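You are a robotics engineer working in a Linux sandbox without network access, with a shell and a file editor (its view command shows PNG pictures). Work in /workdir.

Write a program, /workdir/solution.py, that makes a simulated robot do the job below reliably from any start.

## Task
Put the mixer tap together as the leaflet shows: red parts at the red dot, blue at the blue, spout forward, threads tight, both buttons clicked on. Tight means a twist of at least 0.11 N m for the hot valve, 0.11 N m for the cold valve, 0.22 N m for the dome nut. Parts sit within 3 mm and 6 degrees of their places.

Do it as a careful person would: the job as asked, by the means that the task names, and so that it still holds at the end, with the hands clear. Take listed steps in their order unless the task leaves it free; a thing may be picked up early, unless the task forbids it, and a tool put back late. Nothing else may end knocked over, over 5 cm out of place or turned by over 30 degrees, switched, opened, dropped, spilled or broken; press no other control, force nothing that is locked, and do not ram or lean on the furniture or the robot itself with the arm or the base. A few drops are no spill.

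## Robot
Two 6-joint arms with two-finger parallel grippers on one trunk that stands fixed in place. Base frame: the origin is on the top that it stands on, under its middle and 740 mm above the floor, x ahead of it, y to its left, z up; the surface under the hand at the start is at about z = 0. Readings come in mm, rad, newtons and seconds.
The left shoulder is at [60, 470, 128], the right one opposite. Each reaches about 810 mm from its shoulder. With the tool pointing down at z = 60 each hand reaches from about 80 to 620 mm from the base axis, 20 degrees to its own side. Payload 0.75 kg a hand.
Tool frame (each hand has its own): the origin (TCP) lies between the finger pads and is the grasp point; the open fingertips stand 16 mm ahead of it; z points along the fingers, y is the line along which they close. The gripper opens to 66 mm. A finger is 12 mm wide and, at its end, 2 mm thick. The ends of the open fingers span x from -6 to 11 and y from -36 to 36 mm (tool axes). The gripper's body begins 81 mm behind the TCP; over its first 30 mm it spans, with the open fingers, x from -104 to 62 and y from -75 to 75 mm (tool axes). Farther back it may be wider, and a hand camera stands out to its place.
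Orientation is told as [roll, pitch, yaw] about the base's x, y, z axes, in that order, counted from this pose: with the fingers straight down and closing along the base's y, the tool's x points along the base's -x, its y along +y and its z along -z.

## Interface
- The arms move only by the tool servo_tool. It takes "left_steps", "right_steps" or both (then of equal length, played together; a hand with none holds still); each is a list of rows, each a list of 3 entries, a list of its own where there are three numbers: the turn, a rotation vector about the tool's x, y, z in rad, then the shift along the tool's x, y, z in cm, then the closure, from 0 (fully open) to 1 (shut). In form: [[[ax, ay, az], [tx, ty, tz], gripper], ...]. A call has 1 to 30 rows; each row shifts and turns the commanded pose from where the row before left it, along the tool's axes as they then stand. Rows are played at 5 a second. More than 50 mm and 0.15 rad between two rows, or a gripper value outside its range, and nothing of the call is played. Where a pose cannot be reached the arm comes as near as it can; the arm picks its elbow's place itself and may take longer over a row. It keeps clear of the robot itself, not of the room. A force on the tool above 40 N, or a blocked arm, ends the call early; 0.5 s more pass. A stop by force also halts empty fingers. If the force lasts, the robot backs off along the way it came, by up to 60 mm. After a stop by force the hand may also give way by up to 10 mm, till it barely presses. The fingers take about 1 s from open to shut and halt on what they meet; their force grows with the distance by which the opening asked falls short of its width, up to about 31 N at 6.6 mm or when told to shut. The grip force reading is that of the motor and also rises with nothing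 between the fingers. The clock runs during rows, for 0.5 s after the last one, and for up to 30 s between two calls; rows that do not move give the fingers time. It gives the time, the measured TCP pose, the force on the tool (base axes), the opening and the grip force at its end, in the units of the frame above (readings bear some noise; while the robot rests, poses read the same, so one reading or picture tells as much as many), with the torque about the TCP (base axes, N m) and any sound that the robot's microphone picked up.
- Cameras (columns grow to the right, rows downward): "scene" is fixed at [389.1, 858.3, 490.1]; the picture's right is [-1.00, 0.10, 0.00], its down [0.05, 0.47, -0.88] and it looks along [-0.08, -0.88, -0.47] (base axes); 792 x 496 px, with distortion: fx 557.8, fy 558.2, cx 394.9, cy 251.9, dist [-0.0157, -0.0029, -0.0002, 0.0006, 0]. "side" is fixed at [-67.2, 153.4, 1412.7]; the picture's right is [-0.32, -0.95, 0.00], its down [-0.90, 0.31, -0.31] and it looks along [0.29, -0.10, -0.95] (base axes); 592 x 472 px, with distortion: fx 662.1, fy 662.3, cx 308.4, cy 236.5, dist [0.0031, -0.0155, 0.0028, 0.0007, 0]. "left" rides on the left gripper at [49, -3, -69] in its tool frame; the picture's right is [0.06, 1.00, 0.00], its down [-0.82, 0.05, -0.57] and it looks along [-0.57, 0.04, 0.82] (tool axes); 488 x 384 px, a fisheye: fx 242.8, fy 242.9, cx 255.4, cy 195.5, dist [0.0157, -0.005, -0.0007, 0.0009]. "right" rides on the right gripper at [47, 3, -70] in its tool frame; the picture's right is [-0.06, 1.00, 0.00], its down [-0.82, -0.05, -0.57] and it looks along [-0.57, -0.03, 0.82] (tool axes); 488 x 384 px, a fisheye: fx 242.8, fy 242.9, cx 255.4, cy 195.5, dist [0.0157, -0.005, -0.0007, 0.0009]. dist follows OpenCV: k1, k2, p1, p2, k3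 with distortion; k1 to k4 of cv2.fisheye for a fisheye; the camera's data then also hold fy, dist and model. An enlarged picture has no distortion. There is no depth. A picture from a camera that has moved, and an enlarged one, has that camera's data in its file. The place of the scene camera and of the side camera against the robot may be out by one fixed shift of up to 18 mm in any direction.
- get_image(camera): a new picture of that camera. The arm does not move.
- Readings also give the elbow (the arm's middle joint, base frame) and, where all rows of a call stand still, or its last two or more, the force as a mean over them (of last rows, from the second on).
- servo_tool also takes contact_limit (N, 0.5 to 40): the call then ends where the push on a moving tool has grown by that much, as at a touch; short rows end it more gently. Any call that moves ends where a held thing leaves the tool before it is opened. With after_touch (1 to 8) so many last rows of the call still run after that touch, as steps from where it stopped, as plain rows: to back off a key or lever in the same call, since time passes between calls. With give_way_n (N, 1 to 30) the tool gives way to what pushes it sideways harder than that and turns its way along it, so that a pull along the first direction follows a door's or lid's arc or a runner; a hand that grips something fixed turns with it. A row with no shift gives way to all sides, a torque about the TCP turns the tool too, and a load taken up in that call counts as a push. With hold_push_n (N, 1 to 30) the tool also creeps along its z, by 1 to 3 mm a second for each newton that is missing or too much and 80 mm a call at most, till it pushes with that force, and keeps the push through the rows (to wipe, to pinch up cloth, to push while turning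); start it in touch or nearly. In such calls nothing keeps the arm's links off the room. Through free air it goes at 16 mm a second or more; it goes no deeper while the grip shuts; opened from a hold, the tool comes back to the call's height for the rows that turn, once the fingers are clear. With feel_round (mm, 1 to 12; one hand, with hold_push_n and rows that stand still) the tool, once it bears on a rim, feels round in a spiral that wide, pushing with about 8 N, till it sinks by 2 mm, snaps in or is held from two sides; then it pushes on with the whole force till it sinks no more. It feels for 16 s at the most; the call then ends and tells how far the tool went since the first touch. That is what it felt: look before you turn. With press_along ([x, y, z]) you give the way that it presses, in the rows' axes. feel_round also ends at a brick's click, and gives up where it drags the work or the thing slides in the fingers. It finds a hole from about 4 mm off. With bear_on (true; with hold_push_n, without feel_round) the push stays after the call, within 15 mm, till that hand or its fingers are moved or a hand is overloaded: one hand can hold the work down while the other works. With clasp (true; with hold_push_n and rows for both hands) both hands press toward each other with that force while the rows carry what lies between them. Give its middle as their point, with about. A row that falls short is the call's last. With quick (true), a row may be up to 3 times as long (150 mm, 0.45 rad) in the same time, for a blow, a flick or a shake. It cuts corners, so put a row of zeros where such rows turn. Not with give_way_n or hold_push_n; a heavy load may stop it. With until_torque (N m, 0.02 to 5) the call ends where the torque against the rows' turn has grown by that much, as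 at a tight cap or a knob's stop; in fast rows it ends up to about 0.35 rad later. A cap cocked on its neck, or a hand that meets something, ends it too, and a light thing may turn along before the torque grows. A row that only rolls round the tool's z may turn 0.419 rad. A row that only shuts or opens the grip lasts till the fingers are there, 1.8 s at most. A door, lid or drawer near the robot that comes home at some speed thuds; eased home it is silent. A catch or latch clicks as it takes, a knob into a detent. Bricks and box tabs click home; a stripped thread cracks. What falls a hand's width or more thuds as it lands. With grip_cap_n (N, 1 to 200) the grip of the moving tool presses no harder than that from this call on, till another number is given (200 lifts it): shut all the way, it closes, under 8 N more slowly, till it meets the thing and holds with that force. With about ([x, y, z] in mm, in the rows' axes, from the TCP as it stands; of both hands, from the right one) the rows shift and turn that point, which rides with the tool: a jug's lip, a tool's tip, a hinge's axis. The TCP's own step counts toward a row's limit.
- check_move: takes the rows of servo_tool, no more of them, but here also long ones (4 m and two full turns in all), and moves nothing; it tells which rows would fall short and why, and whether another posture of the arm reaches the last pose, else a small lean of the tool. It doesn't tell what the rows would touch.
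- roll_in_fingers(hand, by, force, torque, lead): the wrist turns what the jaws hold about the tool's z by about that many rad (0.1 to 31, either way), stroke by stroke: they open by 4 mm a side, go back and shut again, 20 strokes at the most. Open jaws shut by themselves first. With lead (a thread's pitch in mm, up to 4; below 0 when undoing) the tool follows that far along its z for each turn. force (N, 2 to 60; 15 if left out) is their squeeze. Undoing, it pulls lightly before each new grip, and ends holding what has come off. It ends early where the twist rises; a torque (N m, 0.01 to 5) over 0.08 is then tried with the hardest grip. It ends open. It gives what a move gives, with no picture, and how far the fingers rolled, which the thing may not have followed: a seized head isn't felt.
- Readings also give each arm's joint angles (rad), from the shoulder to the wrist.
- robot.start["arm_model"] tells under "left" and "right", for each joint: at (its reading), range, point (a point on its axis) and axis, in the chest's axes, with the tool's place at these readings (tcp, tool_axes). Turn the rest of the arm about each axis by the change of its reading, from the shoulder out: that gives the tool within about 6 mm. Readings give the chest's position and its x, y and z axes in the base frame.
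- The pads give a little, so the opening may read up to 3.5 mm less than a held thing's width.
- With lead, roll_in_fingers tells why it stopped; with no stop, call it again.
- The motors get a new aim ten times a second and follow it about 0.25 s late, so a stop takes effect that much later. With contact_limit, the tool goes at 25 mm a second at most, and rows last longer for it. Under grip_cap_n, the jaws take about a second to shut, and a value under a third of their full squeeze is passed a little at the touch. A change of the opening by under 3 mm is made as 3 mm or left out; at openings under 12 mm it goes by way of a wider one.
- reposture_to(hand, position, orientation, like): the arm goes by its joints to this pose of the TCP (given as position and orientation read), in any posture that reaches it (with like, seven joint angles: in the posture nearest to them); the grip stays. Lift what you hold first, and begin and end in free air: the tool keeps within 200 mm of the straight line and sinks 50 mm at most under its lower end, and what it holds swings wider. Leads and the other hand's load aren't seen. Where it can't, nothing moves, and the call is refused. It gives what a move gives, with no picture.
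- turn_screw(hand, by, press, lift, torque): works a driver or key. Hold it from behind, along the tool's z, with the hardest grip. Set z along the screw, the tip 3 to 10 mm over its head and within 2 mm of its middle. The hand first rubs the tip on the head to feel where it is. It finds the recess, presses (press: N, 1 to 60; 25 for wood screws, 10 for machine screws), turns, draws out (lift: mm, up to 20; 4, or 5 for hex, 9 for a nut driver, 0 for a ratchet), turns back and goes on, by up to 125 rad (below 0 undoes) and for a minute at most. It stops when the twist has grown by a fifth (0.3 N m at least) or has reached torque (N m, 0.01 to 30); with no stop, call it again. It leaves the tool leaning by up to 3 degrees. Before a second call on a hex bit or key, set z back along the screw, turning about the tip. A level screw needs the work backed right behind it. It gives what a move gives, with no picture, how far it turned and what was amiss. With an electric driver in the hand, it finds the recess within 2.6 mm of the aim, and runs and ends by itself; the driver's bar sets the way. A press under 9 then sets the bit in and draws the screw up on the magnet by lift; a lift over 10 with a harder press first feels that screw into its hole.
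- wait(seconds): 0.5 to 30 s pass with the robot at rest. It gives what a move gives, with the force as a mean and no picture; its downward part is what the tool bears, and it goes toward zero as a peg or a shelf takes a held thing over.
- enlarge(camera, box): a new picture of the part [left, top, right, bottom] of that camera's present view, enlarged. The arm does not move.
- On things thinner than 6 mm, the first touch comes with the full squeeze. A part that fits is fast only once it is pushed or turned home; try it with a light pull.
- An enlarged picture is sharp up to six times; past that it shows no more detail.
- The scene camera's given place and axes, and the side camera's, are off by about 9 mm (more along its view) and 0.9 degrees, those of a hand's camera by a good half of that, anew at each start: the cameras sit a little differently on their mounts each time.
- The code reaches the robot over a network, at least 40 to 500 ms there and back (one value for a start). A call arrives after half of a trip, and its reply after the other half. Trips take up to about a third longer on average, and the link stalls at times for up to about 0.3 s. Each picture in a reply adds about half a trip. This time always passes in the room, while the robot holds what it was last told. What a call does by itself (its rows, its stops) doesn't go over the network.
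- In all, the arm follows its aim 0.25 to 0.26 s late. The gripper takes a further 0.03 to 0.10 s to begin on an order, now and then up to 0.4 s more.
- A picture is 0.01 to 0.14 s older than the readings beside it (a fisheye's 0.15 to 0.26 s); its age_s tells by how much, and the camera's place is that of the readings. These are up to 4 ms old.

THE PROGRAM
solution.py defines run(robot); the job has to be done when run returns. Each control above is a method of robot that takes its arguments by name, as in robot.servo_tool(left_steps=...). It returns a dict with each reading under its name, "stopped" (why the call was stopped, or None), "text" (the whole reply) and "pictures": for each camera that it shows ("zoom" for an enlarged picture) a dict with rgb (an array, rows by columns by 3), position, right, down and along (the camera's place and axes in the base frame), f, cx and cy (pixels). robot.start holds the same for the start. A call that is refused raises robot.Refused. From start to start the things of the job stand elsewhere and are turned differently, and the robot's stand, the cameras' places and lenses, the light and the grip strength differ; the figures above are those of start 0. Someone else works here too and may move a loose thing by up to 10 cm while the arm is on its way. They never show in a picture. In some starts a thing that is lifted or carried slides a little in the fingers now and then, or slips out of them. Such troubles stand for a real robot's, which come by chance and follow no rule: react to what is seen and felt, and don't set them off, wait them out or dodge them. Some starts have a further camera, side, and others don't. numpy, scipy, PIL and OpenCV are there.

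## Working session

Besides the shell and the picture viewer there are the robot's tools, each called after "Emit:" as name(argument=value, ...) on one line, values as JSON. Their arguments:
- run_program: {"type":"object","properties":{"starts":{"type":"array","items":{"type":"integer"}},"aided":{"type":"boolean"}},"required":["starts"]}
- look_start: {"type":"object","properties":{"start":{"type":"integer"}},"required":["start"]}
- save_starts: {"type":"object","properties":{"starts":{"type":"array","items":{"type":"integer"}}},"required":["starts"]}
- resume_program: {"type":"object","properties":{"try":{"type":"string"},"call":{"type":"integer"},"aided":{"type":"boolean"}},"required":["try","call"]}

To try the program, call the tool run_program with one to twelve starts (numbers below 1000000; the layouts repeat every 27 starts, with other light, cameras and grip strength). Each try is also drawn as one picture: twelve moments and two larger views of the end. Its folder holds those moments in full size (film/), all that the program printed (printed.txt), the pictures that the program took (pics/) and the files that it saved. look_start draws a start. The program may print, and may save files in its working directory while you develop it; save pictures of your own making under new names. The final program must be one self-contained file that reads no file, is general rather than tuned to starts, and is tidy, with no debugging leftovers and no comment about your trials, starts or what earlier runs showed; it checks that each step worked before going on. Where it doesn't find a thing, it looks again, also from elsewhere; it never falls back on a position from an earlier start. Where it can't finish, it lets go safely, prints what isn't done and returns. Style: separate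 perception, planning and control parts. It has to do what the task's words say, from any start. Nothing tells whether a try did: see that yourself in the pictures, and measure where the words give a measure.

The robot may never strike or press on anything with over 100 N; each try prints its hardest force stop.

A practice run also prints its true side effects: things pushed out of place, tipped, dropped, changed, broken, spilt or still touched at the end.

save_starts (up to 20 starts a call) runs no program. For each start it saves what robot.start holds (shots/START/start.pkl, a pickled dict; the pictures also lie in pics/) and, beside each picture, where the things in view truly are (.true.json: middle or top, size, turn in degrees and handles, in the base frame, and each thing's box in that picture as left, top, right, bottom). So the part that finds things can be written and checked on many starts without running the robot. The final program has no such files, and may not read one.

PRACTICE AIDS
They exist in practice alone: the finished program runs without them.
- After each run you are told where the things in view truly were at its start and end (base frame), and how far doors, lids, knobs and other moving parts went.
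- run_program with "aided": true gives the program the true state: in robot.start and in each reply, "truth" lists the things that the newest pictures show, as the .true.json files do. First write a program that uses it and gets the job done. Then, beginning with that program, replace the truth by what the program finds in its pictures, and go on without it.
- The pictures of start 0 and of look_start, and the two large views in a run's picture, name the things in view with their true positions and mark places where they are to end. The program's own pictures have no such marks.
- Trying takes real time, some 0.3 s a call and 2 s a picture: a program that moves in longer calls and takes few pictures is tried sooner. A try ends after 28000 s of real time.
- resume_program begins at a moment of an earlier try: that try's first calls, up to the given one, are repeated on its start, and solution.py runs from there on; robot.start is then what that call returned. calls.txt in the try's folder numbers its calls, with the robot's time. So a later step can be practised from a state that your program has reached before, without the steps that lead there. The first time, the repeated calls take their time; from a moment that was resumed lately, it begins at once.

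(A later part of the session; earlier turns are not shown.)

Emit:
run_program(starts=[55,61,62,63,65,66])

```text
start 55: the program ran to its end; ended at 1358 s after 746 calls; force stops 0; side effects: none; picture: runs/029_start55/film.png
truly, at the start (base frame, mm): tap body middle [397.0, -119.0, 68.0], turned 9.0 degrees; valve shroud middle [494.0, 420.0, 18.0], turned 31.0 degrees; cross handle middle [264.0, 168.0, 18.0], turned 57.0 degrees; glide ring middle [480.0, 321.0, 19.0], turned -90.0 degrees; valve shroud middle [396.0, -330.0, 22.0], turned 148.0 degrees; cross handle middle [90.0, -290.0, 10.0], turned -124.0 degrees; glide ring middle [495.0, -376.0, 19.0], turned -88.0 degrees; check valve middle [534.0, 153.0, 24.0], turned -153.0 degrees; swivel spout middle [370.0, -469.0, 33.0], turned -168.0 degrees; hot valve middle [412.0, 379.0, 19.0], turned 38.0 degrees; hot button middle [75.0, 326.0, 7.0], turned 82.0 degrees; cold valve middle [330.0, -273.0, 19.0], turned 130.0 degrees; cold button middle [275.0, -290.0, 15.0], turned -163.0 degrees; dome nut middle [476.0, 227.0, 25.0], turned -62.0 degrees; drying board middle [375.0, 285.0, 10.0], turned -90.0 degrees; drying board middle [388.0, -345.0, 21.0], turned -88.0 degrees
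truly, at the end (base frame, mm): tap body middle [224.0, 11.0, 68.0], turned 3.0 degrees; valve shroud middle [315.0, 17.0, 96.0], turned -75.0 degrees; cross handle middle [314.0, 17.0, 119.0], turned 93.0 degrees; glide ring middle [224.0, 12.0, 120.0], turned -152.0 degrees; valve shroud middle [134.0, 6.0, 96.0], turned -166.0 degrees; cross handle middle [134.0, 6.0, 119.0], turned -176.0 degrees; glide ring middle [224.0, 12.0, 77.0], turned -24.0 degrees; check valve middle [224.0, 12.0, 124.0], turned 164.0 degrees; swivel spout middle [229.0, -59.0, 123.0], turned 3.0 degrees; hot valve middle [134.0, 6.0, 99.0], turned 65.0 degrees; hot button middle [134.0, 6.0, 136.0], turned 134.0 degrees; cold valve middle [314.0, 17.0, 99.0], turned -95.0 degrees; cold button middle [314.0, 17.0, 136.0], turned -173.0 degrees; dome nut middle [224.0, 11.0, 140.0], turned -118.0 degrees; drying board middle [388.0, -345.0, 21.0], turned -88.0 degrees; drying board middle [375.0, 285.0, 10.0], turned -90.0 degrees
Trying again: the cold valve is not where it was
Trying again: the upper glide ring is not in its seat
The tap is put together.
calls 746 real 1811 s

start 61: the program ran to its end; ended at 1306 s after 732 calls; force stops 0; side effects: none; picture: runs/029_start61/film.png
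truly, at the start (base frame, mm): tap body middle [430.0, 64.0, 68.0], turned -95.0 degrees; valve shroud middle [427.0, 326.0, 22.0], turned 47.0 degrees; cross handle middle [247.0, 496.0, 18.0], turned 70.0 degrees; glide ring middle [458.0, 412.0, 19.0], turned -90.0 degrees; valve shroud middle [394.0, -266.0, 22.0], turned 94.0 degrees; cross handle middle [78.0, -178.0, 10.0], turned 157.0 degrees; glide ring middle [488.0, -295.0, 19.0], turned -91.0 degrees; check valve middle [350.0, 350.0, 32.0], turned 112.0 degrees; swivel spout middle [382.0, -358.0, 38.0], turned 84.0 degrees; hot valve middle [394.0, 426.0, 19.0], turned -136.0 degrees; hot button middle [259.0, 306.0, 15.0], turned -170.0 degrees; cold valve middle [431.0, -210.0, 19.0], turned 32.0 degrees; cold button middle [300.0, -258.0, 15.0], turned -138.0 degrees; dome nut middle [392.0, 537.0, 17.0], turned 175.0 degrees; drying board middle [353.0, 376.0, 10.0], turned -90.0 degrees; drying board middle [384.0, -256.0, 21.0], turned -91.0 degrees
truly, at the end (base frame, mm): tap body middle [201.0, 35.0, 68.0], turned -96.0 degrees; valve shroud middle [209.0, 123.0, 96.0], turned 11.0 degrees; cross handle middle [210.0, 124.0, 119.0], turned -5.0 degrees; glide ring middle [201.0, 34.0, 77.0], turned -149.0 degrees; valve shroud middle [192.0, -55.0, 96.0], turned 134.0 degrees; cross handle middle [192.0, -56.0, 119.0], turned 85.0 degrees; glide ring middle [202.0, 34.0, 120.0], turned -64.0 degrees; check valve middle [201.0, 35.0, 124.0], turned 76.0 degrees; swivel spout middle [130.0, 42.0, 123.0], turned -96.0 degrees; hot valve middle [210.0, 124.0, 99.0], turned -3.0 degrees; hot button middle [210.0, 124.0, 136.0], turned 175.0 degrees; cold valve middle [192.0, -55.0, 99.0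], turned -17.0 degrees; cold button middle [192.0, -55.0, 136.0], turned -115.0 degrees; dome nut middle [201.0, 35.0, 140.0], turned 86.0 degrees; drying board middle [353.0, 376.0, 10.0], turned -90.0 degrees; drying board middle [383.0, -255.0, 21.0], turned -91.0 degrees
The tap is put together.
calls 732 real 1886 s

start 62: the program ran to its end; ended at 1239 s after 725 calls; force stops 0; side effects: none; picture: runs/029_start62/film.png
truly, at the start (base frame, mm): tap body middle [397.0, 85.0, 68.0], turned 54.0 degrees; valve shroud middle [549.0, 329.0, 14.0], turned 99.0 degrees; cross handle middle [245.0, 373.0, 18.0], turned 39.0 degrees; glide ring middle [466.0, 424.0, 19.0], turned -93.0 degrees; valve shroud middle [551.0, -264.0, 18.0], turned 148.0 degrees; cross handle middle [169.0, -332.0, 10.0], turned 113.0 degrees; glide ring middle [480.0, -281.0, 19.0], turned -90.0 degrees; check valve middle [404.0, 502.0, 32.0], turned -58.0 degrees; swivel spout middle [329.0, -319.0, 38.0], turned 57.0 degrees; hot valve middle [316.0, 511.0, 19.0], turned -110.0 degrees; hot button middle [221.0, 461.0, 15.0], turned -50.0 degrees; cold valve middle [467.0, -213.0, 19.0], turned 152.0 degrees; cold button middle [100.0, -178.0, 7.0], turned 148.0 degrees; dome nut middle [469.0, 522.0, 22.0], turned 144.0 degrees; drying board middle [359.0, 394.0, 10.0], turned -93.0 degrees; drying board middle [375.0, -245.0, 21.0], turned -90.0 degrees
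truly, at the end (base frame, mm): tap body middle [239.0, 2.0, 68.0], turned 38.0 degrees; valve shroud middle [310.0, 58.0, 96.0], turned 35.0 degrees; cross handle middle [310.0, 58.0, 119.0], turned -52.0 degrees; glide ring middle [239.0, 2.0, 120.0], turned -147.0 degrees; valve shroud middle [169.0, -55.0, 96.0], turned -167.0 degrees; cross handle middle [169.0, -55.0, 119.0], turned 128.0 degrees; glide ring middle [239.0, 2.0, 77.0], turned -40.0 degrees; check valve middle [239.0, 1.0, 124.0], turned -124.0 degrees; swivel spout middle [283.0, -54.0, 123.0], turned 37.0 degrees; hot valve middle [169.0, -54.0, 99.0], turned 144.0 degrees; hot button middle [169.0, -54.0, 136.0], turned -15.0 degrees; cold valve middle [310.0, 58.0, 99.0], turned -66.0 degrees; cold button middle [310.0, 58.0, 136.0], turned 171.0 degrees; dome nut middle [239.0, 2.0, 140.0], turned -168.0 degrees; drying board middle [359.0, 394.0, 10.0], turned -93.0 degrees; drying board middle [375.0, -245.0, 21.0], turned -90.0 degrees
Trying again: the dome nut is not where it was
The tap is put together.
calls 725 real 1794 s

start 63: the program ran to its end; ended at 1517 s after 813 calls; force stops 1, the hardest at 51 N; side effects: none; picture: runs/029_start63/film.png
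truly, at the start (base frame, mm): tap body middle [359.0, -39.0, 68.0], turned 177.0 degrees; valve shroud middle [413.0, 339.0, 22.0], turned 89.0 degrees; cross handle middle [289.0, 192.0, 18.0], turned 91.0 degrees; glide ring middle [483.0, 332.0, 19.0], turned -91.0 degrees; valve shroud middle [372.0, -215.0, 22.0], turned -34.0 degrees; cross handle middle [206.0, -378.0, 11.0], turned -83.0 degrees; glide ring middle [483.0, -363.0, 19.0], turned -90.0 degrees; check valve middle [446.0, 259.0, 32.0], turned 162.0 degrees; swivel spout middle [342.0, -407.0, 51.0], turned -90.0 degrees; hot valve middle [504.0, 417.0, 19.0], turned 12.0 degrees; hot button middle [232.0, 279.0, 15.0], turned 37.0 degrees; cold valve middle [431.0, -357.0, 19.0], turned -68.0 degrees; cold button middle [90.0, -233.0, 7.0], turned -136.0 degrees; dome nut middle [384.0, 186.0, 25.0], turned 124.0 degrees; drying board middle [378.0, -327.0, 21.0], turned -90.0 degrees; drying board middle [377.0, 298.0, 10.0], turned -91.0 degrees
truly, at the end (base frame, mm): tap body middle [236.0, -23.0, 68.0], turned 170.0 degrees; valve shroud middle [413.0, 339.0, 22.0], turned 89.0 degrees; cross handle middle [289.0, 192.0, 18.0], turned 91.0 degrees; glide ring middle [292.0, 17.0, 41.0], turned -148.0 degrees; valve shroud middle [372.0, -216.0, 22.0], turned -34.0 degrees; cross handle middle [206.0, -378.0, 11.0], turned -83.0 degrees; glide ring middle [236.0, -22.0, 78.0], turned -41.0 degrees; check valve middle [236.0, -23.0, 124.0], turned 111.0 degrees; swivel spout middle [247.0, 49.0, 121.0], turned 172.0 degrees; hot valve middle [325.0, -39.0, 99.0], turned 51.0 degrees; hot button middle [231.0, 278.0, 15.0], turned 37.0 degrees; cold valve middle [148.0, -6.0, 99.0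], turned -87.0 degrees; cold button middle [90.0, -233.0, 7.0], turned -136.0 degrees; dome nut middle [383.0, 186.0, 25.0], turned 124.0 degrees; drying board middle [378.0, -328.0, 21.0], turned -90.0 degrees; drying board middle [377.0, 298.0, 10.0], turned -91.0 degrees
Trying again: stopped in row 24 (left hand): the held thing left the tool; the commanded pose is now the measured one
Trying again: no hand can take the upper glide ring to its place
Trying again: the fingers do not get round it
Trying again: stopped in row 6 (left hand): the force on the tool passed its limit at 51 N (the readings are from after the stop); the commanded pose is now the measured one
Trying again: no hand can take the upper glide ring to its place
Trying again: no hand can take the upper glide ring to its place
Trying again: no hand can take the upper glide ring to its place
Giving up: no hand can take the upper glide ring to its place
Not done: upper glide ring, dome nut, hot shroud, cold shroud, hot handle, cold handle, hot button, cold button
calls 813 real 1811 s

start 65: the program ran to its end; ended at 1076 s after 672 calls; force stops 0; side effects: none; picture: runs/029_start65/film.png
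truly, at the start (base frame, mm): tap body middle [323.0, -25.0, 68.0], turned -149.0 degrees; valve shroud middle [429.0, 238.0, 22.0], turned -159.0 degrees; cross handle middle [234.0, 267.0, 18.0], turned 94.0 degrees; glide ring middle [431.0, 349.0, 19.0], turned -83.0 degrees; valve shroud middle [444.0, -220.0, 18.0], turned -69.0 degrees; cross handle middle [83.0, -268.0, 10.0], turned -74.0 degrees; glide ring middle [491.0, -385.0, 19.0], turned -86.0 degrees; check valve middle [385.0, 301.0, 32.0], turned 122.0 degrees; swivel spout middle [332.0, -478.0, 33.0], turned -172.0 degrees; hot valve middle [435.0, 155.0, 11.0], turned -25.0 degrees; hot button middle [228.0, 384.0, 15.0], turned -108.0 degrees; cold valve middle [511.0, -488.0, 11.0], turned -108.0 degrees; cold button middle [252.0, -332.0, 15.0], turned 172.0 degrees; dome nut middle [330.0, 396.0, 25.0], turned 62.0 degrees; drying board middle [331.0, 301.0, 10.0], turned -83.0 degrees; leaflet middle [642.0, 42.0, 133.0], turned -90.0 degrees
truly, at the end (base frame, mm): tap body middle [255.0, 0.0, 68.0], turned -154.0 degrees; valve shroud middle [335.0, 39.0, 96.0], turned 171.0 degrees; cross handle middle [336.0, 39.0, 119.0], turned 116.0 degrees; glide ring middle [255.0, -1.0, 120.0], turned -132.0 degrees; valve shroud middle [174.0, -41.0, 96.0], turned -60.0 degrees; cross handle middle [174.0, -41.0, 119.0], turned -64.0 degrees; glide ring middle [255.0, -1.0, 77.0], turned -32.0 degrees; check valve middle [255.0, 0.0, 124.0], turned 67.0 degrees; swivel spout middle [224.0, 64.0, 123.0], turned -155.0 degrees; hot button middle [336.0, 40.0, 136.0], turned -151.0 degrees; cold valve middle [174.0, -40.0, 99.0], turned -38.0 degrees; cold button middle [174.0, -40.0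, 136.0], turned -165.0 degrees; dome nut middle [255.0, 0.0, 140.0], turned 94.0 degrees; drying board middle [384.0, -357.0, 21.0], turned -86.0 degrees; drying board middle [331.0, 301.0, 10.0], turned -83.0 degrees; yellow towel middle [284.0, 696.0, 15.0], its own corners [[179.0, 569.0, 1.0], [370.0, 578.0, 2.0], [381.0, 819.0, 1.0], [188.0, 813.0, 1.0]], 33% lying open
Trying again: the upper glide ring is not in its seat
The tap is put together.
calls 672 real 1575 s

start 66: the program ran to its end; ended at 879 s after 485 calls; force stops 0; side effects: none; picture: runs/029_start66/film.png
truly, at the start (base frame, mm): tap body middle [424.0, -34.0, 68.0], turned -112.0 degrees; valve shroud middle [531.0, 248.0, 22.0], turned -9.0 degrees; cross handle middle [202.0, 280.0, 11.0], turned -180.0 degrees; glide ring middle [480.0, 321.0, 19.0], turned -90.0 degrees; valve shroud middle [482.0, -450.0, 22.0], turned -91.0 degrees; cross handle middle [263.0, -254.0, 18.0], turned -19.0 degrees; glide ring middle [483.0, -375.0, 19.0], turned -91.0 degrees; check valve middle [315.0, 140.0, 8.0], turned -9.0 degrees; swivel spout middle [341.0, -417.0, 51.0], turned -91.0 degrees; hot valve middle [533.0, 190.0, 19.0], turned 133.0 degrees; hot button middle [144.0, 218.0, 7.0], turned 16.0 degrees; cold valve middle [460.0, -299.0, 19.0], turned 9.0 degrees; cold button middle [127.0, -312.0, 7.0], turned -59.0 degrees; dome nut middle [328.0, 416.0, 22.0], turned 138.0 degrees; drying board middle [379.0, -338.0, 21.0], turned -91.0 degrees; drying board middle [375.0, 285.0, 10.0], turned -90.0 degrees
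truly, at the end (base frame, mm): tap body middle [341.0, -7.0, 68.0], turned -112.0 degrees; valve shroud middle [531.0, 248.0, 22.0], turned -9.0 degrees; cross handle middle [202.0, 280.0, 11.0], turned -179.0 degrees; glide ring middle [342.0, -8.0, 121.0], turned -141.0 degrees; valve shroud middle [484.0, -450.0, 22.0], turned -91.0 degrees; cross handle middle [264.0, -255.0, 18.0], turned -19.0 degrees; glide ring middle [341.0, -7.0, 78.0], turned -19.0 degrees; check valve middle [341.0, -7.0, 124.0], turned 43.0 degrees; swivel spout middle [274.0, 20.0, 120.0], turned -112.0 degrees; hot valve middle [374.0, 76.0, 99.0], turned 51.0 degrees; hot button middle [144.0, 218.0, 7.0], turned 16.0 degrees; cold valve middle [308.0, -91.0, 99.0], turned -34.0 degrees; cold button middle [127.0, -312.0, 7.0], turned -59.0 degrees; dome nut middle [341.0, -8.0, 144.0], turned 53.0 degrees; drying board middle [380.0, -338.0, 21.0], turned -91.0 degrees; drying board middle [375.0, 285.0, 10.0], turned -90.0 degrees
Trying again: the upper glide ring is not in its seat
Trying again: no hand reaches the dome nut from above
Trying again: no hand reaches the dome nut from above
Trying again: no hand reaches the dome nut from above
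Trying again: no hand reaches the dome nut from above
Trying again: no hand reaches the dome nut from above
Trying again: no hand reaches the dome nut from above
Trying again: no hand reaches the dome nut from above
Giving up: no hand reaches the dome nut from above
Not done: dome nut, hot shroud, cold shroud, hot handle, cold handle, hot button, cold button
calls 485 real 1067 s
```

```bash
cd /workdir; grep -n "=====\|PRINT\|HEARD\|STOPPED" runs/029_start63/log.txt | head -80; echo; grep -n "=====\|PRINT\|HEARD\|STOPPED" runs/029_start66/log.txt | head -60
```

```text
95:[115 222s] STOPPED stopped in row 5 (right hand): the held thing left the tool; the commanded pose is now the measured 
111:[134 252s] ===== install hot valve real 309
173:[220 400s] STOPPED stopped in row 5 (right hand): the torque grew by the amount asked; the commanded pose is now the me
183:[229 410s] ===== install cold valve real 517
239:[317 547s] STOPPED stopped in row 10 (right hand): the torque grew by the amount asked; the commanded pose is now the m
259:[336 564s] ===== install check valve real 719
284:[362 600s] ===== install lower glide ring real 765
309:[394 642s] ===== install spout real 822
333:[420 680s] ===== install upper glide ring real 877
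342:[429 702s] HEARD thud
343:[429 702s] STOPPED stopped in row 24 (left hand): the held thing left the tool; the commanded pose is now the measured 
344:[429 702s] PRINT Trying again: stopped in row 24 (left hand): the held thing left the tool; the commanded pose is now the measured one
347:[432 706s] ===== install upper glide ring real 906
407:[501 852s] PRINT Trying again: no hand can take the upper glide ring to its place
409:[502 856s] ===== install upper glide ring real 1066
474:[581 1018s] PRINT Trying again: the fingers do not get round it
477:[584 1022s] ===== install upper glide ring real 1250
483:[594 1042s] STOPPED stopped in row 6 (left hand): the force on the tool passed its limit at 51 N (the readings are from 
484:[594 1042s] PRINT Trying again: stopped in row 6 (left hand): the force on the tool passed its limit at 51 N (the readings are from after the stop); the commanded pose is now the measured one
487:[597 1045s] ===== install upper glide ring real 1281
488:[597 1045s] PRINT Trying again: no hand can take the upper glide ring to its place
491:[600 1050s] ===== install upper glide ring real 1286
550:[669 1197s] PRINT Trying again: no hand can take the upper glide ring to its place
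552:[670 1201s] ===== install upper glide ring real 1459
612:[740 1352s] PRINT Trying again: no hand can take the upper glide ring to its place
614:[741 1356s] ===== install upper glide ring real 1635
674:[811 1507s] PRINT Giving up: no hand can take the upper glide ring to its place
677:[813 1518s] PRINT Not done: upper glide ring, dome nut, hot shroud, cold shroud, hot handle, cold handle, hot button, cold button
678:[813 1518s] PRINT calls 813 real 1811 s

59:[85 182s] STOPPED stopped in row 5 (right hand): the held thing left the tool; the commanded pose is now the measured 
75:[104 216s] ===== install hot valve real 245
138:[196 375s] STOPPED stopped in row 5 (left hand): the torque grew by the amount asked; the commanded pose is now the mea
150:[207 388s] ===== install cold valve real 455
201:[265 498s] STOPPED stopped in row 7 (right hand): the torque grew by the amount asked; the commanded pose is now the me
221:[284 517s] ===== install check valve real 627
258:[331 606s] ===== install lower glide ring real 741
283:[357 647s] ===== install spout real 795
307:[389 692s] ===== install upper glide ring real 858
332:[413 731s] PRINT Trying again: the upper glide ring is not in its seat
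334:[414 733s] ===== install upper glide ring real 911
341:[418 743s] ===== install dome nut real 922
367:[448 789s] PRINT Trying again: no hand reaches the dome nut from above
369:[449 790s] ===== install dome nut real 989
376:[453 800s] PRINT Trying again: no hand reaches the dome nut from above
378:[454 802s] ===== install dome nut real 999
385:[458 812s] PRINT Trying again: no hand reaches the dome nut from above
387:[459 814s] ===== install dome nut real 1010
394:[463 824s] PRINT Trying again: no hand reaches the dome nut from above
396:[464 826s] ===== install dome nut real 1020
403:[468 836s] PRINT Trying again: no hand reaches the dome nut from above
405:[469 838s] ===== install dome nut real 1030
412:[473 848s] PRINT Trying again: no hand reaches the dome nut from above
414:[474 850s] ===== install dome nut real 1041
421:[478 860s] PRINT Trying again: no hand reaches the dome nut from above
423:[479 862s] ===== install dome nut real 1052
431:[483 872s] PRINT Giving up: no hand reaches the dome nut from above
434:[485 879s] PRINT Not done: dome nut, hot shroud, cold shroud, hot handle, cold handle, hot button, cold button
435:[485 879s] PRINT calls 485 real 1067 s
```

View /workdir/runs/029_start63/film.png

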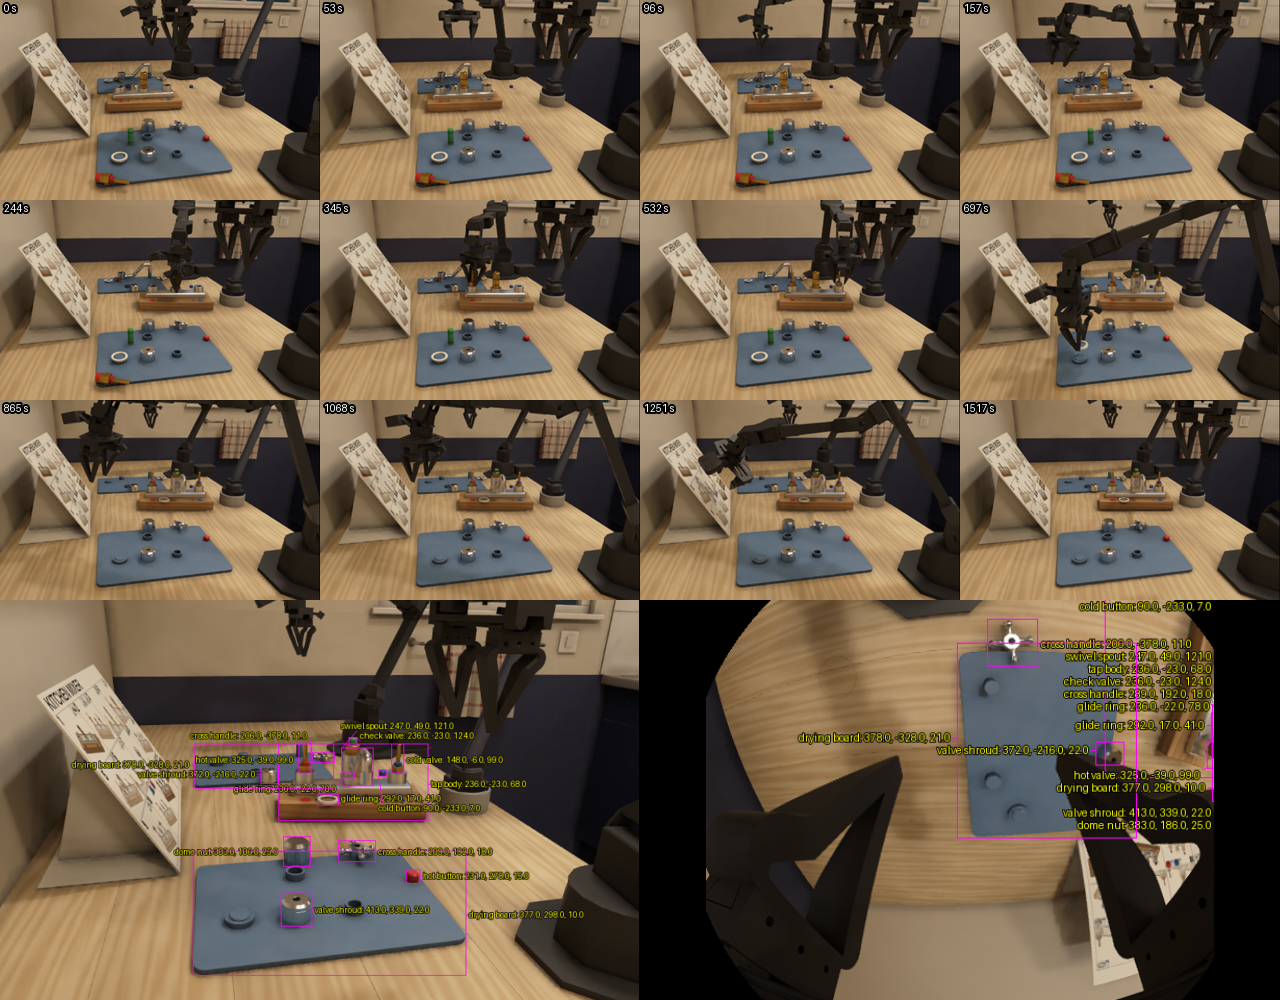

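```bash
cd /workdir; sed -n 333,492p runs/029_start63/log.txt | cut -c1-190
```

```text
[420 680s] ===== install upper glide ring real 877
[420 680s]  pick upper glide ring left at [481.8 334.3  15.7] tilt 1 hold (2.3, 3.8) lean 0 open 56
[421 686s]    sweep r 19 off [-0.7 -0.1  0.8  0.1 -0.1 -0.2] mrad [-1. -3. -0.  1.  1.  2.]
[422 690s]    sweep l 17 off [-0.4 -0.1  0.1 -0.2 -0.3  0.1] mrad [-0. -5.  7.  1. -8.  1.]
[423 690s]    fit ring 0.85 312 [ 0.7 -2.2 -0.8  0.1  0.4  0.2]
[424 692s]   trim [-0.7 -0.1] l w55.5 F[1.0, -0.9, 2.4]
[427 695s]   grip 0 l w38.1 F[1.6, -0.5, 8.2]
[427 695s]   closed off by [-0.3 -0.7 -0.8  0.2 -0.1 -0. ]
[428 697s] == offer  upper glide ring real 895
[429 702s] HEARD thud
[429 702s] STOPPED stopped in row 24 (left hand): the held thing left the tool; the commanded pose is now the measured 
[429 702s] PRINT Trying again: stopped in row 24 (left hand): the held thing left the tool; the commanded pose is now the measured one
[429 702s] == recover real 903
[431 704s]   grip 10 l w10.0 F[0.5, 0.0, -1.3]
[432 706s] ===== install upper glide ring real 906
[432 706s] == locate upper glide ring [281.4   4.1 165.5]
[433 708s]    sweep l 8 off [-0.1 -1.8 -4.7  0.6  0.2 -0.3] mrad [ 2.  9.  2. -1. -1. -3.]
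[435 711s]    sweep l 13 off [ 1.  -0.3 -1.6  0.3  0.4 -0.1] mrad [-4.  8. -5.  5.  5. -6.]
[436 711s] inspect [263.8  95.6  20. ] -> None ['shroud 0.35 86', 'nut 0.33 87', 'ring 0.22 81']
[437 716s]    sweep l 13 off [-0.4  2.6  0.8  0.1 -0.3  0. ] mrad [-3. -9. 12. -3. -6. -3.]
[438 716s] inspect [565.8 175.9  20. ] -> None ['nut 0.31 98', 'shroud 0.37 76', 'ring 0.13 48']
[439 720s]    sweep l 11 off [ 0.2 -1.2  2.6 -0.1  0.1 -0.1] mrad [  1.  16. -39.   3.  23.  -1.]
[440 720s] inspect [637.6 187.5  20. ] -> None ['shroud 0.48 129', 'nut 0.19 48', 'handle 0.12 39']
[441 723s]    sweep l 8 off [ 1.7 -1.5 -5.3 -0.1  0.4  0. ] mrad [-0. 14. -8.  4. -1.  1.]
[442 723s] inspect [648.8 132.7  20. ] -> None ['shroud 0.49 129', 'nut 0.44 128', 'ring 0.15 56']
[443 725s]    sweep l 5 off [ 0.7  0.7 -2.7  0.2  0.2  0.1] mrad [-1.  4.  1. -1. -1.  0.]
[444 725s] inspect [601.  186.9  20. ] -> None ['nut 0.40 95', 'shroud 0.34 71', 'handle 0.15 39']
[445 730s]    sweep l 16 off [ 1.3 -1.8  1.7 -0.2 -0.4 -0.4] mrad [  1.   9. -21.  -3.   6.  -4.]
[447 735s]    sweep l 19 off [-0.7  1.1 -1.3  0.2  0.   0. ] mrad [ 0. -2.  6. -2. -2.  1.]
[448 735s] inspect [245.7 119.9  20. ] -> None ['shroud 0.40 100', 'nut 0.37 101', 'handle 0.10 27']
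[449 740s]    sweep l 18 off [-0.8 -0.4  3.4 -0.3 -0.1  0.2] mrad [ 1. -7.  2.  0. -2.  5.]
[450 740s] inspect [579.4 -38.5  20. ] -> None ['shroud 0.44 117', 'nut 0.42 121', 'handle 0.21 67']
[451 743s]    sweep l 5 off [-0.2  1.3  2.6  0.1 -0.   0.4] mrad [ 0. -6.  2. -6.  2.  9.]
[452 743s] inspect [575.6 -66.2  20. ] -> None ['nut 0.33 106', 'shroud 0.32 94', 'ring 0.28 79']
[453 746s]    sweep l 5 off [ 0.6  0.7  1.7  0.3 -0.1  0.1] mrad [  1.   3. -12.  -9.  10.   5.]
[454 746s] inspect [632.5 -21.5  20. ] -> None ['button 0.52 61', 'button 0.48 54', 'ring 0.26 82']
[455 749s]    sweep l 7 off [-0.8 -1.4 -6.6  0.3  0.5 -0.1] mrad [ 2. 10.  0.  0. -1.  1.]
[456 749s] inspect [650.3 -46.2  20. ] -> None ['nut 0.32 85', 'shroud 0.30 90', 'ring 0.29 86']
[457 756s]    sweep l 23 off [-1.  -0.5 -0.8 -0.  -0.  -0. ] mrad [ 3. -3.  8.  1. -5.  3.]
[459 759s]    sweep l 15 off [ 1.2  0.3  0.5 -0.3 -0.  -0.3] mrad [ -5.   0.  -3.   3.  -2. -10.]
[461 765s]    sweep l 25 off [ 0.3  0.8 -0.8 -0.3 -0.2 -0.2] mrad [ -6.   0.   3.   5.  -4. -10.]
[463 771s]    sweep l 27 off [ 1.6  0.5 -0.2 -0.1 -0.1  0. ] mrad [-3.  1.  1.  0. -4. -2.]
[465 776s]    sweep l 20 off [-2.   0.1  0.2  0.1 -0.2 -0.1] mrad [ 3. -8.  5. -2. -0.  1.]
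[466 781s]    sweep r 24 off [ 0.  -1.2  2.5 -0.1 -0.   0.2] mrad [-1. -1. -8. -2.  9. -7.]
[468 785s]    sweep r 15 off [ 0.9  1.3 -0.4  0.3 -0.3  0.1] mrad [ 1.  1.  0.  1. -7.  1.]
[470 790s]    sweep r 25 off [-0.1  0.7 -0.4 -0.1 -0.  -0.1] mrad [ 4. -2.  3. -2. -3.  4.]
[473 798s]    sweep r 32 off [-2.4  1.2  1.4 -0.2 -0.1  0.1] mrad [  7.   5. -14.  -5.  11.   2.]
[475 803s]    sweep r 16 off [ 1.7 -0.1 -2.6 -0.1  0.2 -0. ] mrad [-5.  2.  4.  4. -6. -3.]
[476 803s] inspect [221.6  79.6  20. ] -> None ['shroud 0.40 96', 'nut 0.39 96', 'handle 0.09 30']
[477 806s]    sweep r 5 off [ 0.1 -0.8  1.7  0.4 -0.1  0.1] mrad [-0. -9. 10. -0. -8.  0.]
[478 806s] inspect [224.8 105.8  20. ] -> None ['shroud 0.41 98', 'nut 0.37 102', 'handle 0.06 21']
[479 814s]    sweep r 30 off [-0.2  1.9  1.5  0.1 -0.1  0.1] mrad [ 8. -0. -5.  1.  2.  6.]
[480 820s]    sweep l 28 off [ 0.1 -2.2  3.4 -0.2 -0.5  0.2] mrad [  4.   1. -12.  -3.   0.   8.]
[481 820s] inspect [569.1  70.   20. ] -> None ['shroud 0.46 121', 'nut 0.45 121', 'ring 0.18 68']
[482 823s]    sweep l 6 off [ 1.  -1.  -5.6  0.3  0.6 -0.5] mrad [ -0.  17. -13.   3.   8.  -7.]
[483 823s] inspect [563.2  95.1  20. ] -> None ['shroud 0.36 113', 'nut 0.37 108', 'handle 0.20 52']
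[484 826s]    sweep l 7 off [-0.1  3.1  1.9  0.1 -0.2  0.2] mrad [ -4. -16.  23.  -2.  -9.  -3.]
[485 826s] inspect [606.4 114.2  20. ] -> None ['nut 0.43 109', 'shroud 0.33 102', 'handle 0.18 61']
[486 829s]    sweep l 7 off [ 0.8 -0.  -4.9  0.3  0.5  0.1] mrad [-0. 10. -4. -2.  3.  3.]
[487 829s] inspect [633.1  84.2  20. ] -> None ['shroud 0.33 104', 'nut 0.28 98', 'handle 0.23 71']
[488 832s]    sweep l 4 off [ 0.9 -1.3 -3.5 -0.3  0.3 -0.2] mrad [-1.  8. -2.  8. -2. -5.]
[489 832s] inspect [648.  122.4  20. ] -> None ['nut 0.27 94', 'shroud 0.26 85', 'handle 0.25 62']
[490 834s]    sweep l 5 off [ 0.   0.6  5.   0.1 -0.2  0.1] mrad [  0.   1. -18.  -4.  14.   6.]
[491 834s] inspect [656.3  99.   20. ] -> None ['shroud 0.30 97', 'handle 0.30 95', 'nut 0.27 91']
[492 837s]    sweep l 7 off [ 0.5  0.1 -4.8  0.   0.3 -0.2] mrad [-2.  6.  5.  4. -4. -7.]
[493 837s] inspect [654.9 154.8  20. ] -> None ['shroud 0.53 129', 'nut 0.44 117', 'ring 0.18 69']
[494 841s]    sweep l 10 off [-1.1  0.8  4.1 -0.2 -0.4  0. ] mrad [ -1. -20.  25.   1. -13.  -3.]
[495 841s] inspect [648.9 187.5  20. ] -> None ['shroud 0.41 88', 'nut 0.37 90', 'handle 0.10 28']
[496 844s]    sweep l 8 off [ 0.3 -0.2 -2.7  0.   0.1  0.2] mrad [ 1.  0.  8. -1. -8.  3.]
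[497 844s] inspect [611.1 181.8  20. ] -> None ['nut 0.39 95', 'shroud 0.33 75', 'handle 0.15 51']
[498 846s]    sweep l 6 off [ 0.9 -1.4 -0.7  0.1  0.2 -0. ] mrad [  2.   8. -11.  -1.   6.   3.]
[499 846s] inspect [565.1 175.2  20. ] -> None ['shroud 0.37 117', 'nut 0.32 110', 'handle 0.21 68']
[500 852s]    sweep l 17 off [-1.  -0.2 -0.1  0.3 -0.1  0.1] mrad [ 4.  2. -4. -4.  6.  5.]
[501 852s] inspect [303.5  13.2  49.4] -> ('upper glide ring', array([292.6,  19.8,  43.8]), 1) ['ring 0.75 288', 'shroud 0.47 133', 'nut 0.33 102']
[501 852s] PRINT Trying again: no hand can take the upper glide ring to its place
[501 852s] == recover real 1063
[502 856s] ===== install upper glide ring real 1066
[502 856s] == locate upper glide ring [292.6  19.8  43.8]
[503 857s]    sweep l 5 off [-1.5  1.9  1.6 -0.1  0.1 -0.4] mrad [ -0. -10.   9.   3.  -1.  -5.]
[505 860s]    sweep l 12 off [ 1.8 -1.   0.   0.1  0.1  0.1] mrad [ -4.   7. -10.   2.   5.  -3.]
[506 860s] inspect [258.9  89.8  20. ] -> None ['nut 0.39 113', 'shroud 0.17 45', 'handle 0.12 41']
[507 865s]    sweep l 13 off [-0.5 -2.4  3.2 -0.3 -0.4  0.2] mrad [ 5. -3. -4. -1. -2.  8.]
[508 865s] inspect [569.1 182.2  20. ] -> None ['nut 0.35 86', 'shroud 0.37 75', 'ring 0.15 48']
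[509 868s]    sweep l 10 off [-0.7 -1.3  2.7 -0.1  0.1 -0.5] mrad [  1.   7. -23.   4.  16.  -6.]
[510 868s] inspect [634.6 184.7  20. ] -> None ['shroud 0.40 89', 'nut 0.22 53', 'handle 0.14 44']
[511 871s]    sweep l 9 off [ 0.9 -1.1 -4.4  0.3  0.6  0.3] mrad [  2.  16. -15.  -3.  11.   7.]
[512 871s] inspect [647.5 150.7  20. ] -> None ['shroud 0.44 101', 'nut 0.35 82', 'handle 0.15 49']
[513 874s]    sweep l 7 off [-1.7  1.1  2.7 -0.3 -0.2 -0.1] mrad [  0. -14.  17.   1.  -9.  -2.]
[514 874s] inspect [572.  -50.9  20. ] -> None ['shroud 0.39 111', 'nut 0.22 76', 'ring 0.18 63']
[515 879s]    sweep l 17 off [ 0.4 -0.4  0.2  0.2  0.  -0. ] mrad [  1.   6. -11.  -1.   7.   2.]
[517 883s]    sweep l 18 off [ 1.5 -0.3 -0.1  0.   0.   0.2] mrad [-3.  4. -3. -0.  0.  1.]
[518 883s] inspect [240.6 113.6  20. ] -> None ['shroud 0.40 102', 'nut 0.36 99', 'handle 0.09 23']
[519 886s]    sweep l 5 off [-1.2 -0.2 -0.7 -0.  -0.2 -0. ] mrad [ 5. -3.  5. -2. -6.  3.]
[520 886s] inspect [244.7 152.2  20. ] -> None ['shroud 0.44 111', 'nut 0.41 113', 'handle 0.09 23']
[521 891s]    sweep l 19 off [ 0.   0.5  1.4 -0.2 -0.1  0.3] mrad [-0. -5.  5.  0. -4.  4.]
[522 891s] inspect [574.6 -31.5  20. ] -> None ['nut 0.43 121', 'shroud 0.46 109', 'ring 0.16 62']
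[523 894s]    sweep l 6 off [ 0.4  1.3  2.2 -0.1 -0.2  0.2] mrad [-2. -6.  4. -1. -3.  1.]
[524 894s] inspect [627.3 -18.   20. ] -> None ['nut 0.46 110', 'button 0.52 62', 'button 0.49 55']
[525 896s]    sweep l 6 off [ 0.3  0.8 -7.1  0.3  0.7 -0.3] mrad [ -4.  12.  -2.   9.   6. -11.]
[526 896s] inspect [645.5 -42.5  20. ] -> None ['button 0.45 59', 'shroud 0.28 92', 'ring 0.28 88']
[527 903s]    sweep l 23 off [ 0.1  0.2 -0.2 -0.1 -0.5 -0. ] mrad [  2.  -9.  16.  -6. -13.   1.]
[529 906s]    sweep l 15 off [ 1.7 -0.2 -0.9  0.  -0.2 -0.1] mrad [-1.  2.  1. -3. -6. -3.]
[531 912s]    sweep l 25 off [-0.   0.2 -1.7  0.1  0.1 -0.1] mrad [ 1. -0.  6. -2. -5. -2.]
[533 918s]    sweep l 27 off [-0.5  0.2  1.  -0.1 -0.1  0. ] mrad [ 1. -2.  0. -0.  0.  1.]
[535 923s]    sweep l 20 off [ 0.3  0.2  0.7 -0.1  0.2  0.2] mrad [-3.  3. -5.  2.  4.  1.]
[536 928s]    sweep r 24 off [-0.6 -0.5  1.5  0.1 -0.2 -0. ] mrad [ 2. -5.  2. -2. -1.  1.]
[538 932s]    sweep r 14 off [ 0.9 -0.6 -0.8 -0.4  0.2 -0. ] mrad [-1.  5. -1. -3.  3. -2.]
[540 937s]    sweep r 25 off [ 1.1  0.6 -1.6  0.1  0.  -0.2] mrad [ 3.  2.  3.  1. -6.  4.]
[543 945s]    sweep r 32 off [-0.3  0.6 -0.5  0.   0.  -0.1] mrad [ 1.  1. -1.  0. -0.  3.]
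[545 950s]    sweep r 16 off [ 0.7  1.2 -2.5 -0.5  0.2 -0.1] mrad [ -2.  12. -13.   3.  10.  -2.]
[546 950s] inspect [222.3  83.4  20. ] -> None ['shroud 0.39 93', 'nut 0.37 98', 'ring 0.09 31']
[547 954s]    sweep r 9 off [-1.3 -1.   2.6  0.3  0.1 -0. ] mrad [  1. -12.  13.   3.  -6.   4.]
[548 954s] inspect [222.3 143.7  20. ] -> None ['shroud 0.40 97', 'nut 0.38 100', 'ring 0.11 36']
[550 962s]    sweep r 33 off [ 0.   0.   0.3 -0.  -0.2  0.2] mrad [ 1. -1. -0. -1. -1. -4.]
[551 967s]    sweep l 21 off [-0.5  0.8  1.6  0.1 -0.3  0.1] mrad [ 1. -7.  6. -4. -5.  1.]
[552 967s] inspect [566.1 175.4  20. ] -> None ['shroud 0.37 114', 'nut 0.31 106', 'ring 0.19 70']
[553 971s]    sweep l 10 off [ 0.1  1.5  2.8 -0.1 -0.3 -0. ] mrad [-3. -6.  3.  1. -2. -3.]
[554 971s] inspect [633.6 179.4  20. ] -> None ['nut 0.46 148', 'shroud 0.40 84', 'ring 0.15 55']
[555 973s]    sweep l 5 off [ 0.2  0.3 -4.4  0.3  0.3 -0.1] mrad [ 0.  5.  5. -2. -3. -3.]
[556 973s] inspect [644.6 233.4  20. ] -> None ['nut 0.40 116', 'shroud 0.27 61', 'ring 0.09 34']
[557 976s]    sweep l 6 off [ 0.  -1.5 -2.9  0.   0.4 -0.1] mrad [ 2.  9. -9.  2.  6.  2.]
[558 976s] inspect [647.4 118.9  20. ] -> None ['nut 0.30 106', 'shroud 0.29 95', 'handle 0.27 86']
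[559 978s]    sweep l 4 off [ 1.3  0.4 -1.2  0.2  0.3 -0. ] mrad [ -1.  11. -17.  -2.  13.   2.]
[560 978s] inspect [652.2 150.1  20. ] -> None ['shroud 0.53 130', 'nut 0.45 119', 'ring 0.19 71']
[561 982s]    sweep l 10 off [-0.5  0.   3.8 -0.2 -0.5  0.2] mrad [  1. -15.  16.  -2. -11.   2.]
[562 982s] inspect [609.1 116.4  20. ] -> None ['nut 0.40 102', 'shroud 0.33 104', 'ring 0.16 61']
[563 985s]    sweep l 8 off [-0.6  0.1 -5.   0.1  0.7 -0. ] mrad [-1.  5.  5.  5.  1. -1.]
[564 985s] inspect [632.6  85.3  20. ] -> None ['shroud 0.33 102', 'nut 0.28 97', 'handle 0.20 65']
[565 987s]    sweep l 5 off [-0.9 -1.  -4.3  0.1  0.2 -0.2] mrad [ 2.  3.  9.  2. -7. -4.]
[566 987s] inspect [648.5  26.9  20. ] -> None ['shroud 0.53 133', 'nut 0.44 126', 'ring 0.27 83']
[567 990s]    sweep l 7 off [ 0.   1.6  5.1 -0.2 -0.5  0.1] mrad [ -2. -12.   6.  -1.  -4.  -2.]
[568 990s] inspect [629.4  56.3  20. ] -> None ['nut 0.46 124', 'shroud 0.48 120', 'ring 0.28 105']
[569 993s]    sweep l 5 off [-0.6 -0.1 -1.9 -0.1  0.1  0.2] mrad [  0.  -8.  20.   1. -13.   1.]
[570 993s] inspect [567.1  69.5  20. ] -> None ['nut 0.43 129', 'shroud 0.42 113', 'ring 0.18 67']
[571 998s]    sweep l 17 off [ 0.2  1.5 -1.8  0.6  0.1 -0. ] mrad [-0.  1.  3. -4.  4. -1.]
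[572 998s] inspect [303.5  13.2  49.4] -> ('upper glide ring', array([291.8,  20.9,  43.8]), 2) ['ring 0.76 288', 'shroud 0.46 127', 'nut 0.36 108']
[572 998s]  pick upper glide ring right at [291.8  20.9  43.8] tilt 2 hold (2.3, 3.8) lean -10 open 49
[573 1004s]    sweep l 23 off [ 0.7 -2.   1.  -0.2  0.1 -0.1] mrad [ 5.  5. -7.  4.  3.  4.]
[575 1013s]    sweep r 38 off [-2.3  0.2 -2.2 -0.2  0.1  0.2] mrad [ 4.  0.  7. -0. -3.  0.]
[576 1013s]    fit ring 0.88 309 [ 1.2 -0.9 -2.2 -1.6  0.8  6.7]
[579 1016s]   trim [-0.5  0. ] r w48.5 F[-3.8, -8.0, 2.2]
[581 1018s] PRINT Trying again: the fingers do not get round it
[581 1018s] == recover real 1246
[583 1020s]   grip 48 r w48.5 F[-3.6, -6.1, 0.1]
[584 1022s] ===== install upper glide ring real 1250
[584 1022s]  pick upper glide ring left at [293.   20.   41.6] tilt 0 hold (2.3, 3.8) lean 20 open 49
[586 1030s]    sweep r 34 off [ 0.8  0.7  0.3  0.1 -0.4 -0.3] mrad [ 3. -1. -0. -0. -5.  8.]
[587 1036s]    sweep l 25 off [-0.2 -0.7  4.6 -0.6 -0.2 -0. ] mrad [ 0. -9. -0.  3. -1. -1.]
[588 1036s]    fit ring 0.82 298 [ 0.6 -2.4 -1.3  7.5 -0.9 -5.9]
[592 1039s]   trim [-1.2 -0.8] l w47.7 F[-0.9, 8.3, 4.4]
[594 1042s] STOPPED stopped in row 6 (left hand): the force on the tool passed its limit at 51 N (the readings are from 
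[594 1042s] PRINT Trying again: stopped in row 6 (left hand): the force on the tool passed its limit at 51 N (the readings are from after the stop); the commanded pose is now the measured on
[594 1042s] == recover real 1278
[596 1044s]   grip 49 l w48.8 F[-0.9, 1.7, 0.4]
[597 1045s] ===== install upper glide ring real 1281
[597 1045s] PRINT Trying again: no hand can take the upper glide ring to its place
[597 1045s] == recover real 1283
[599 1049s]   grip 49 l w48.8 F[-4.9, 5.9, -1.8]
[600 1050s] ===== install upper glide ring real 1286
[600 1050s] == locate upper glide ring [293.6  17.6  40.3]
```

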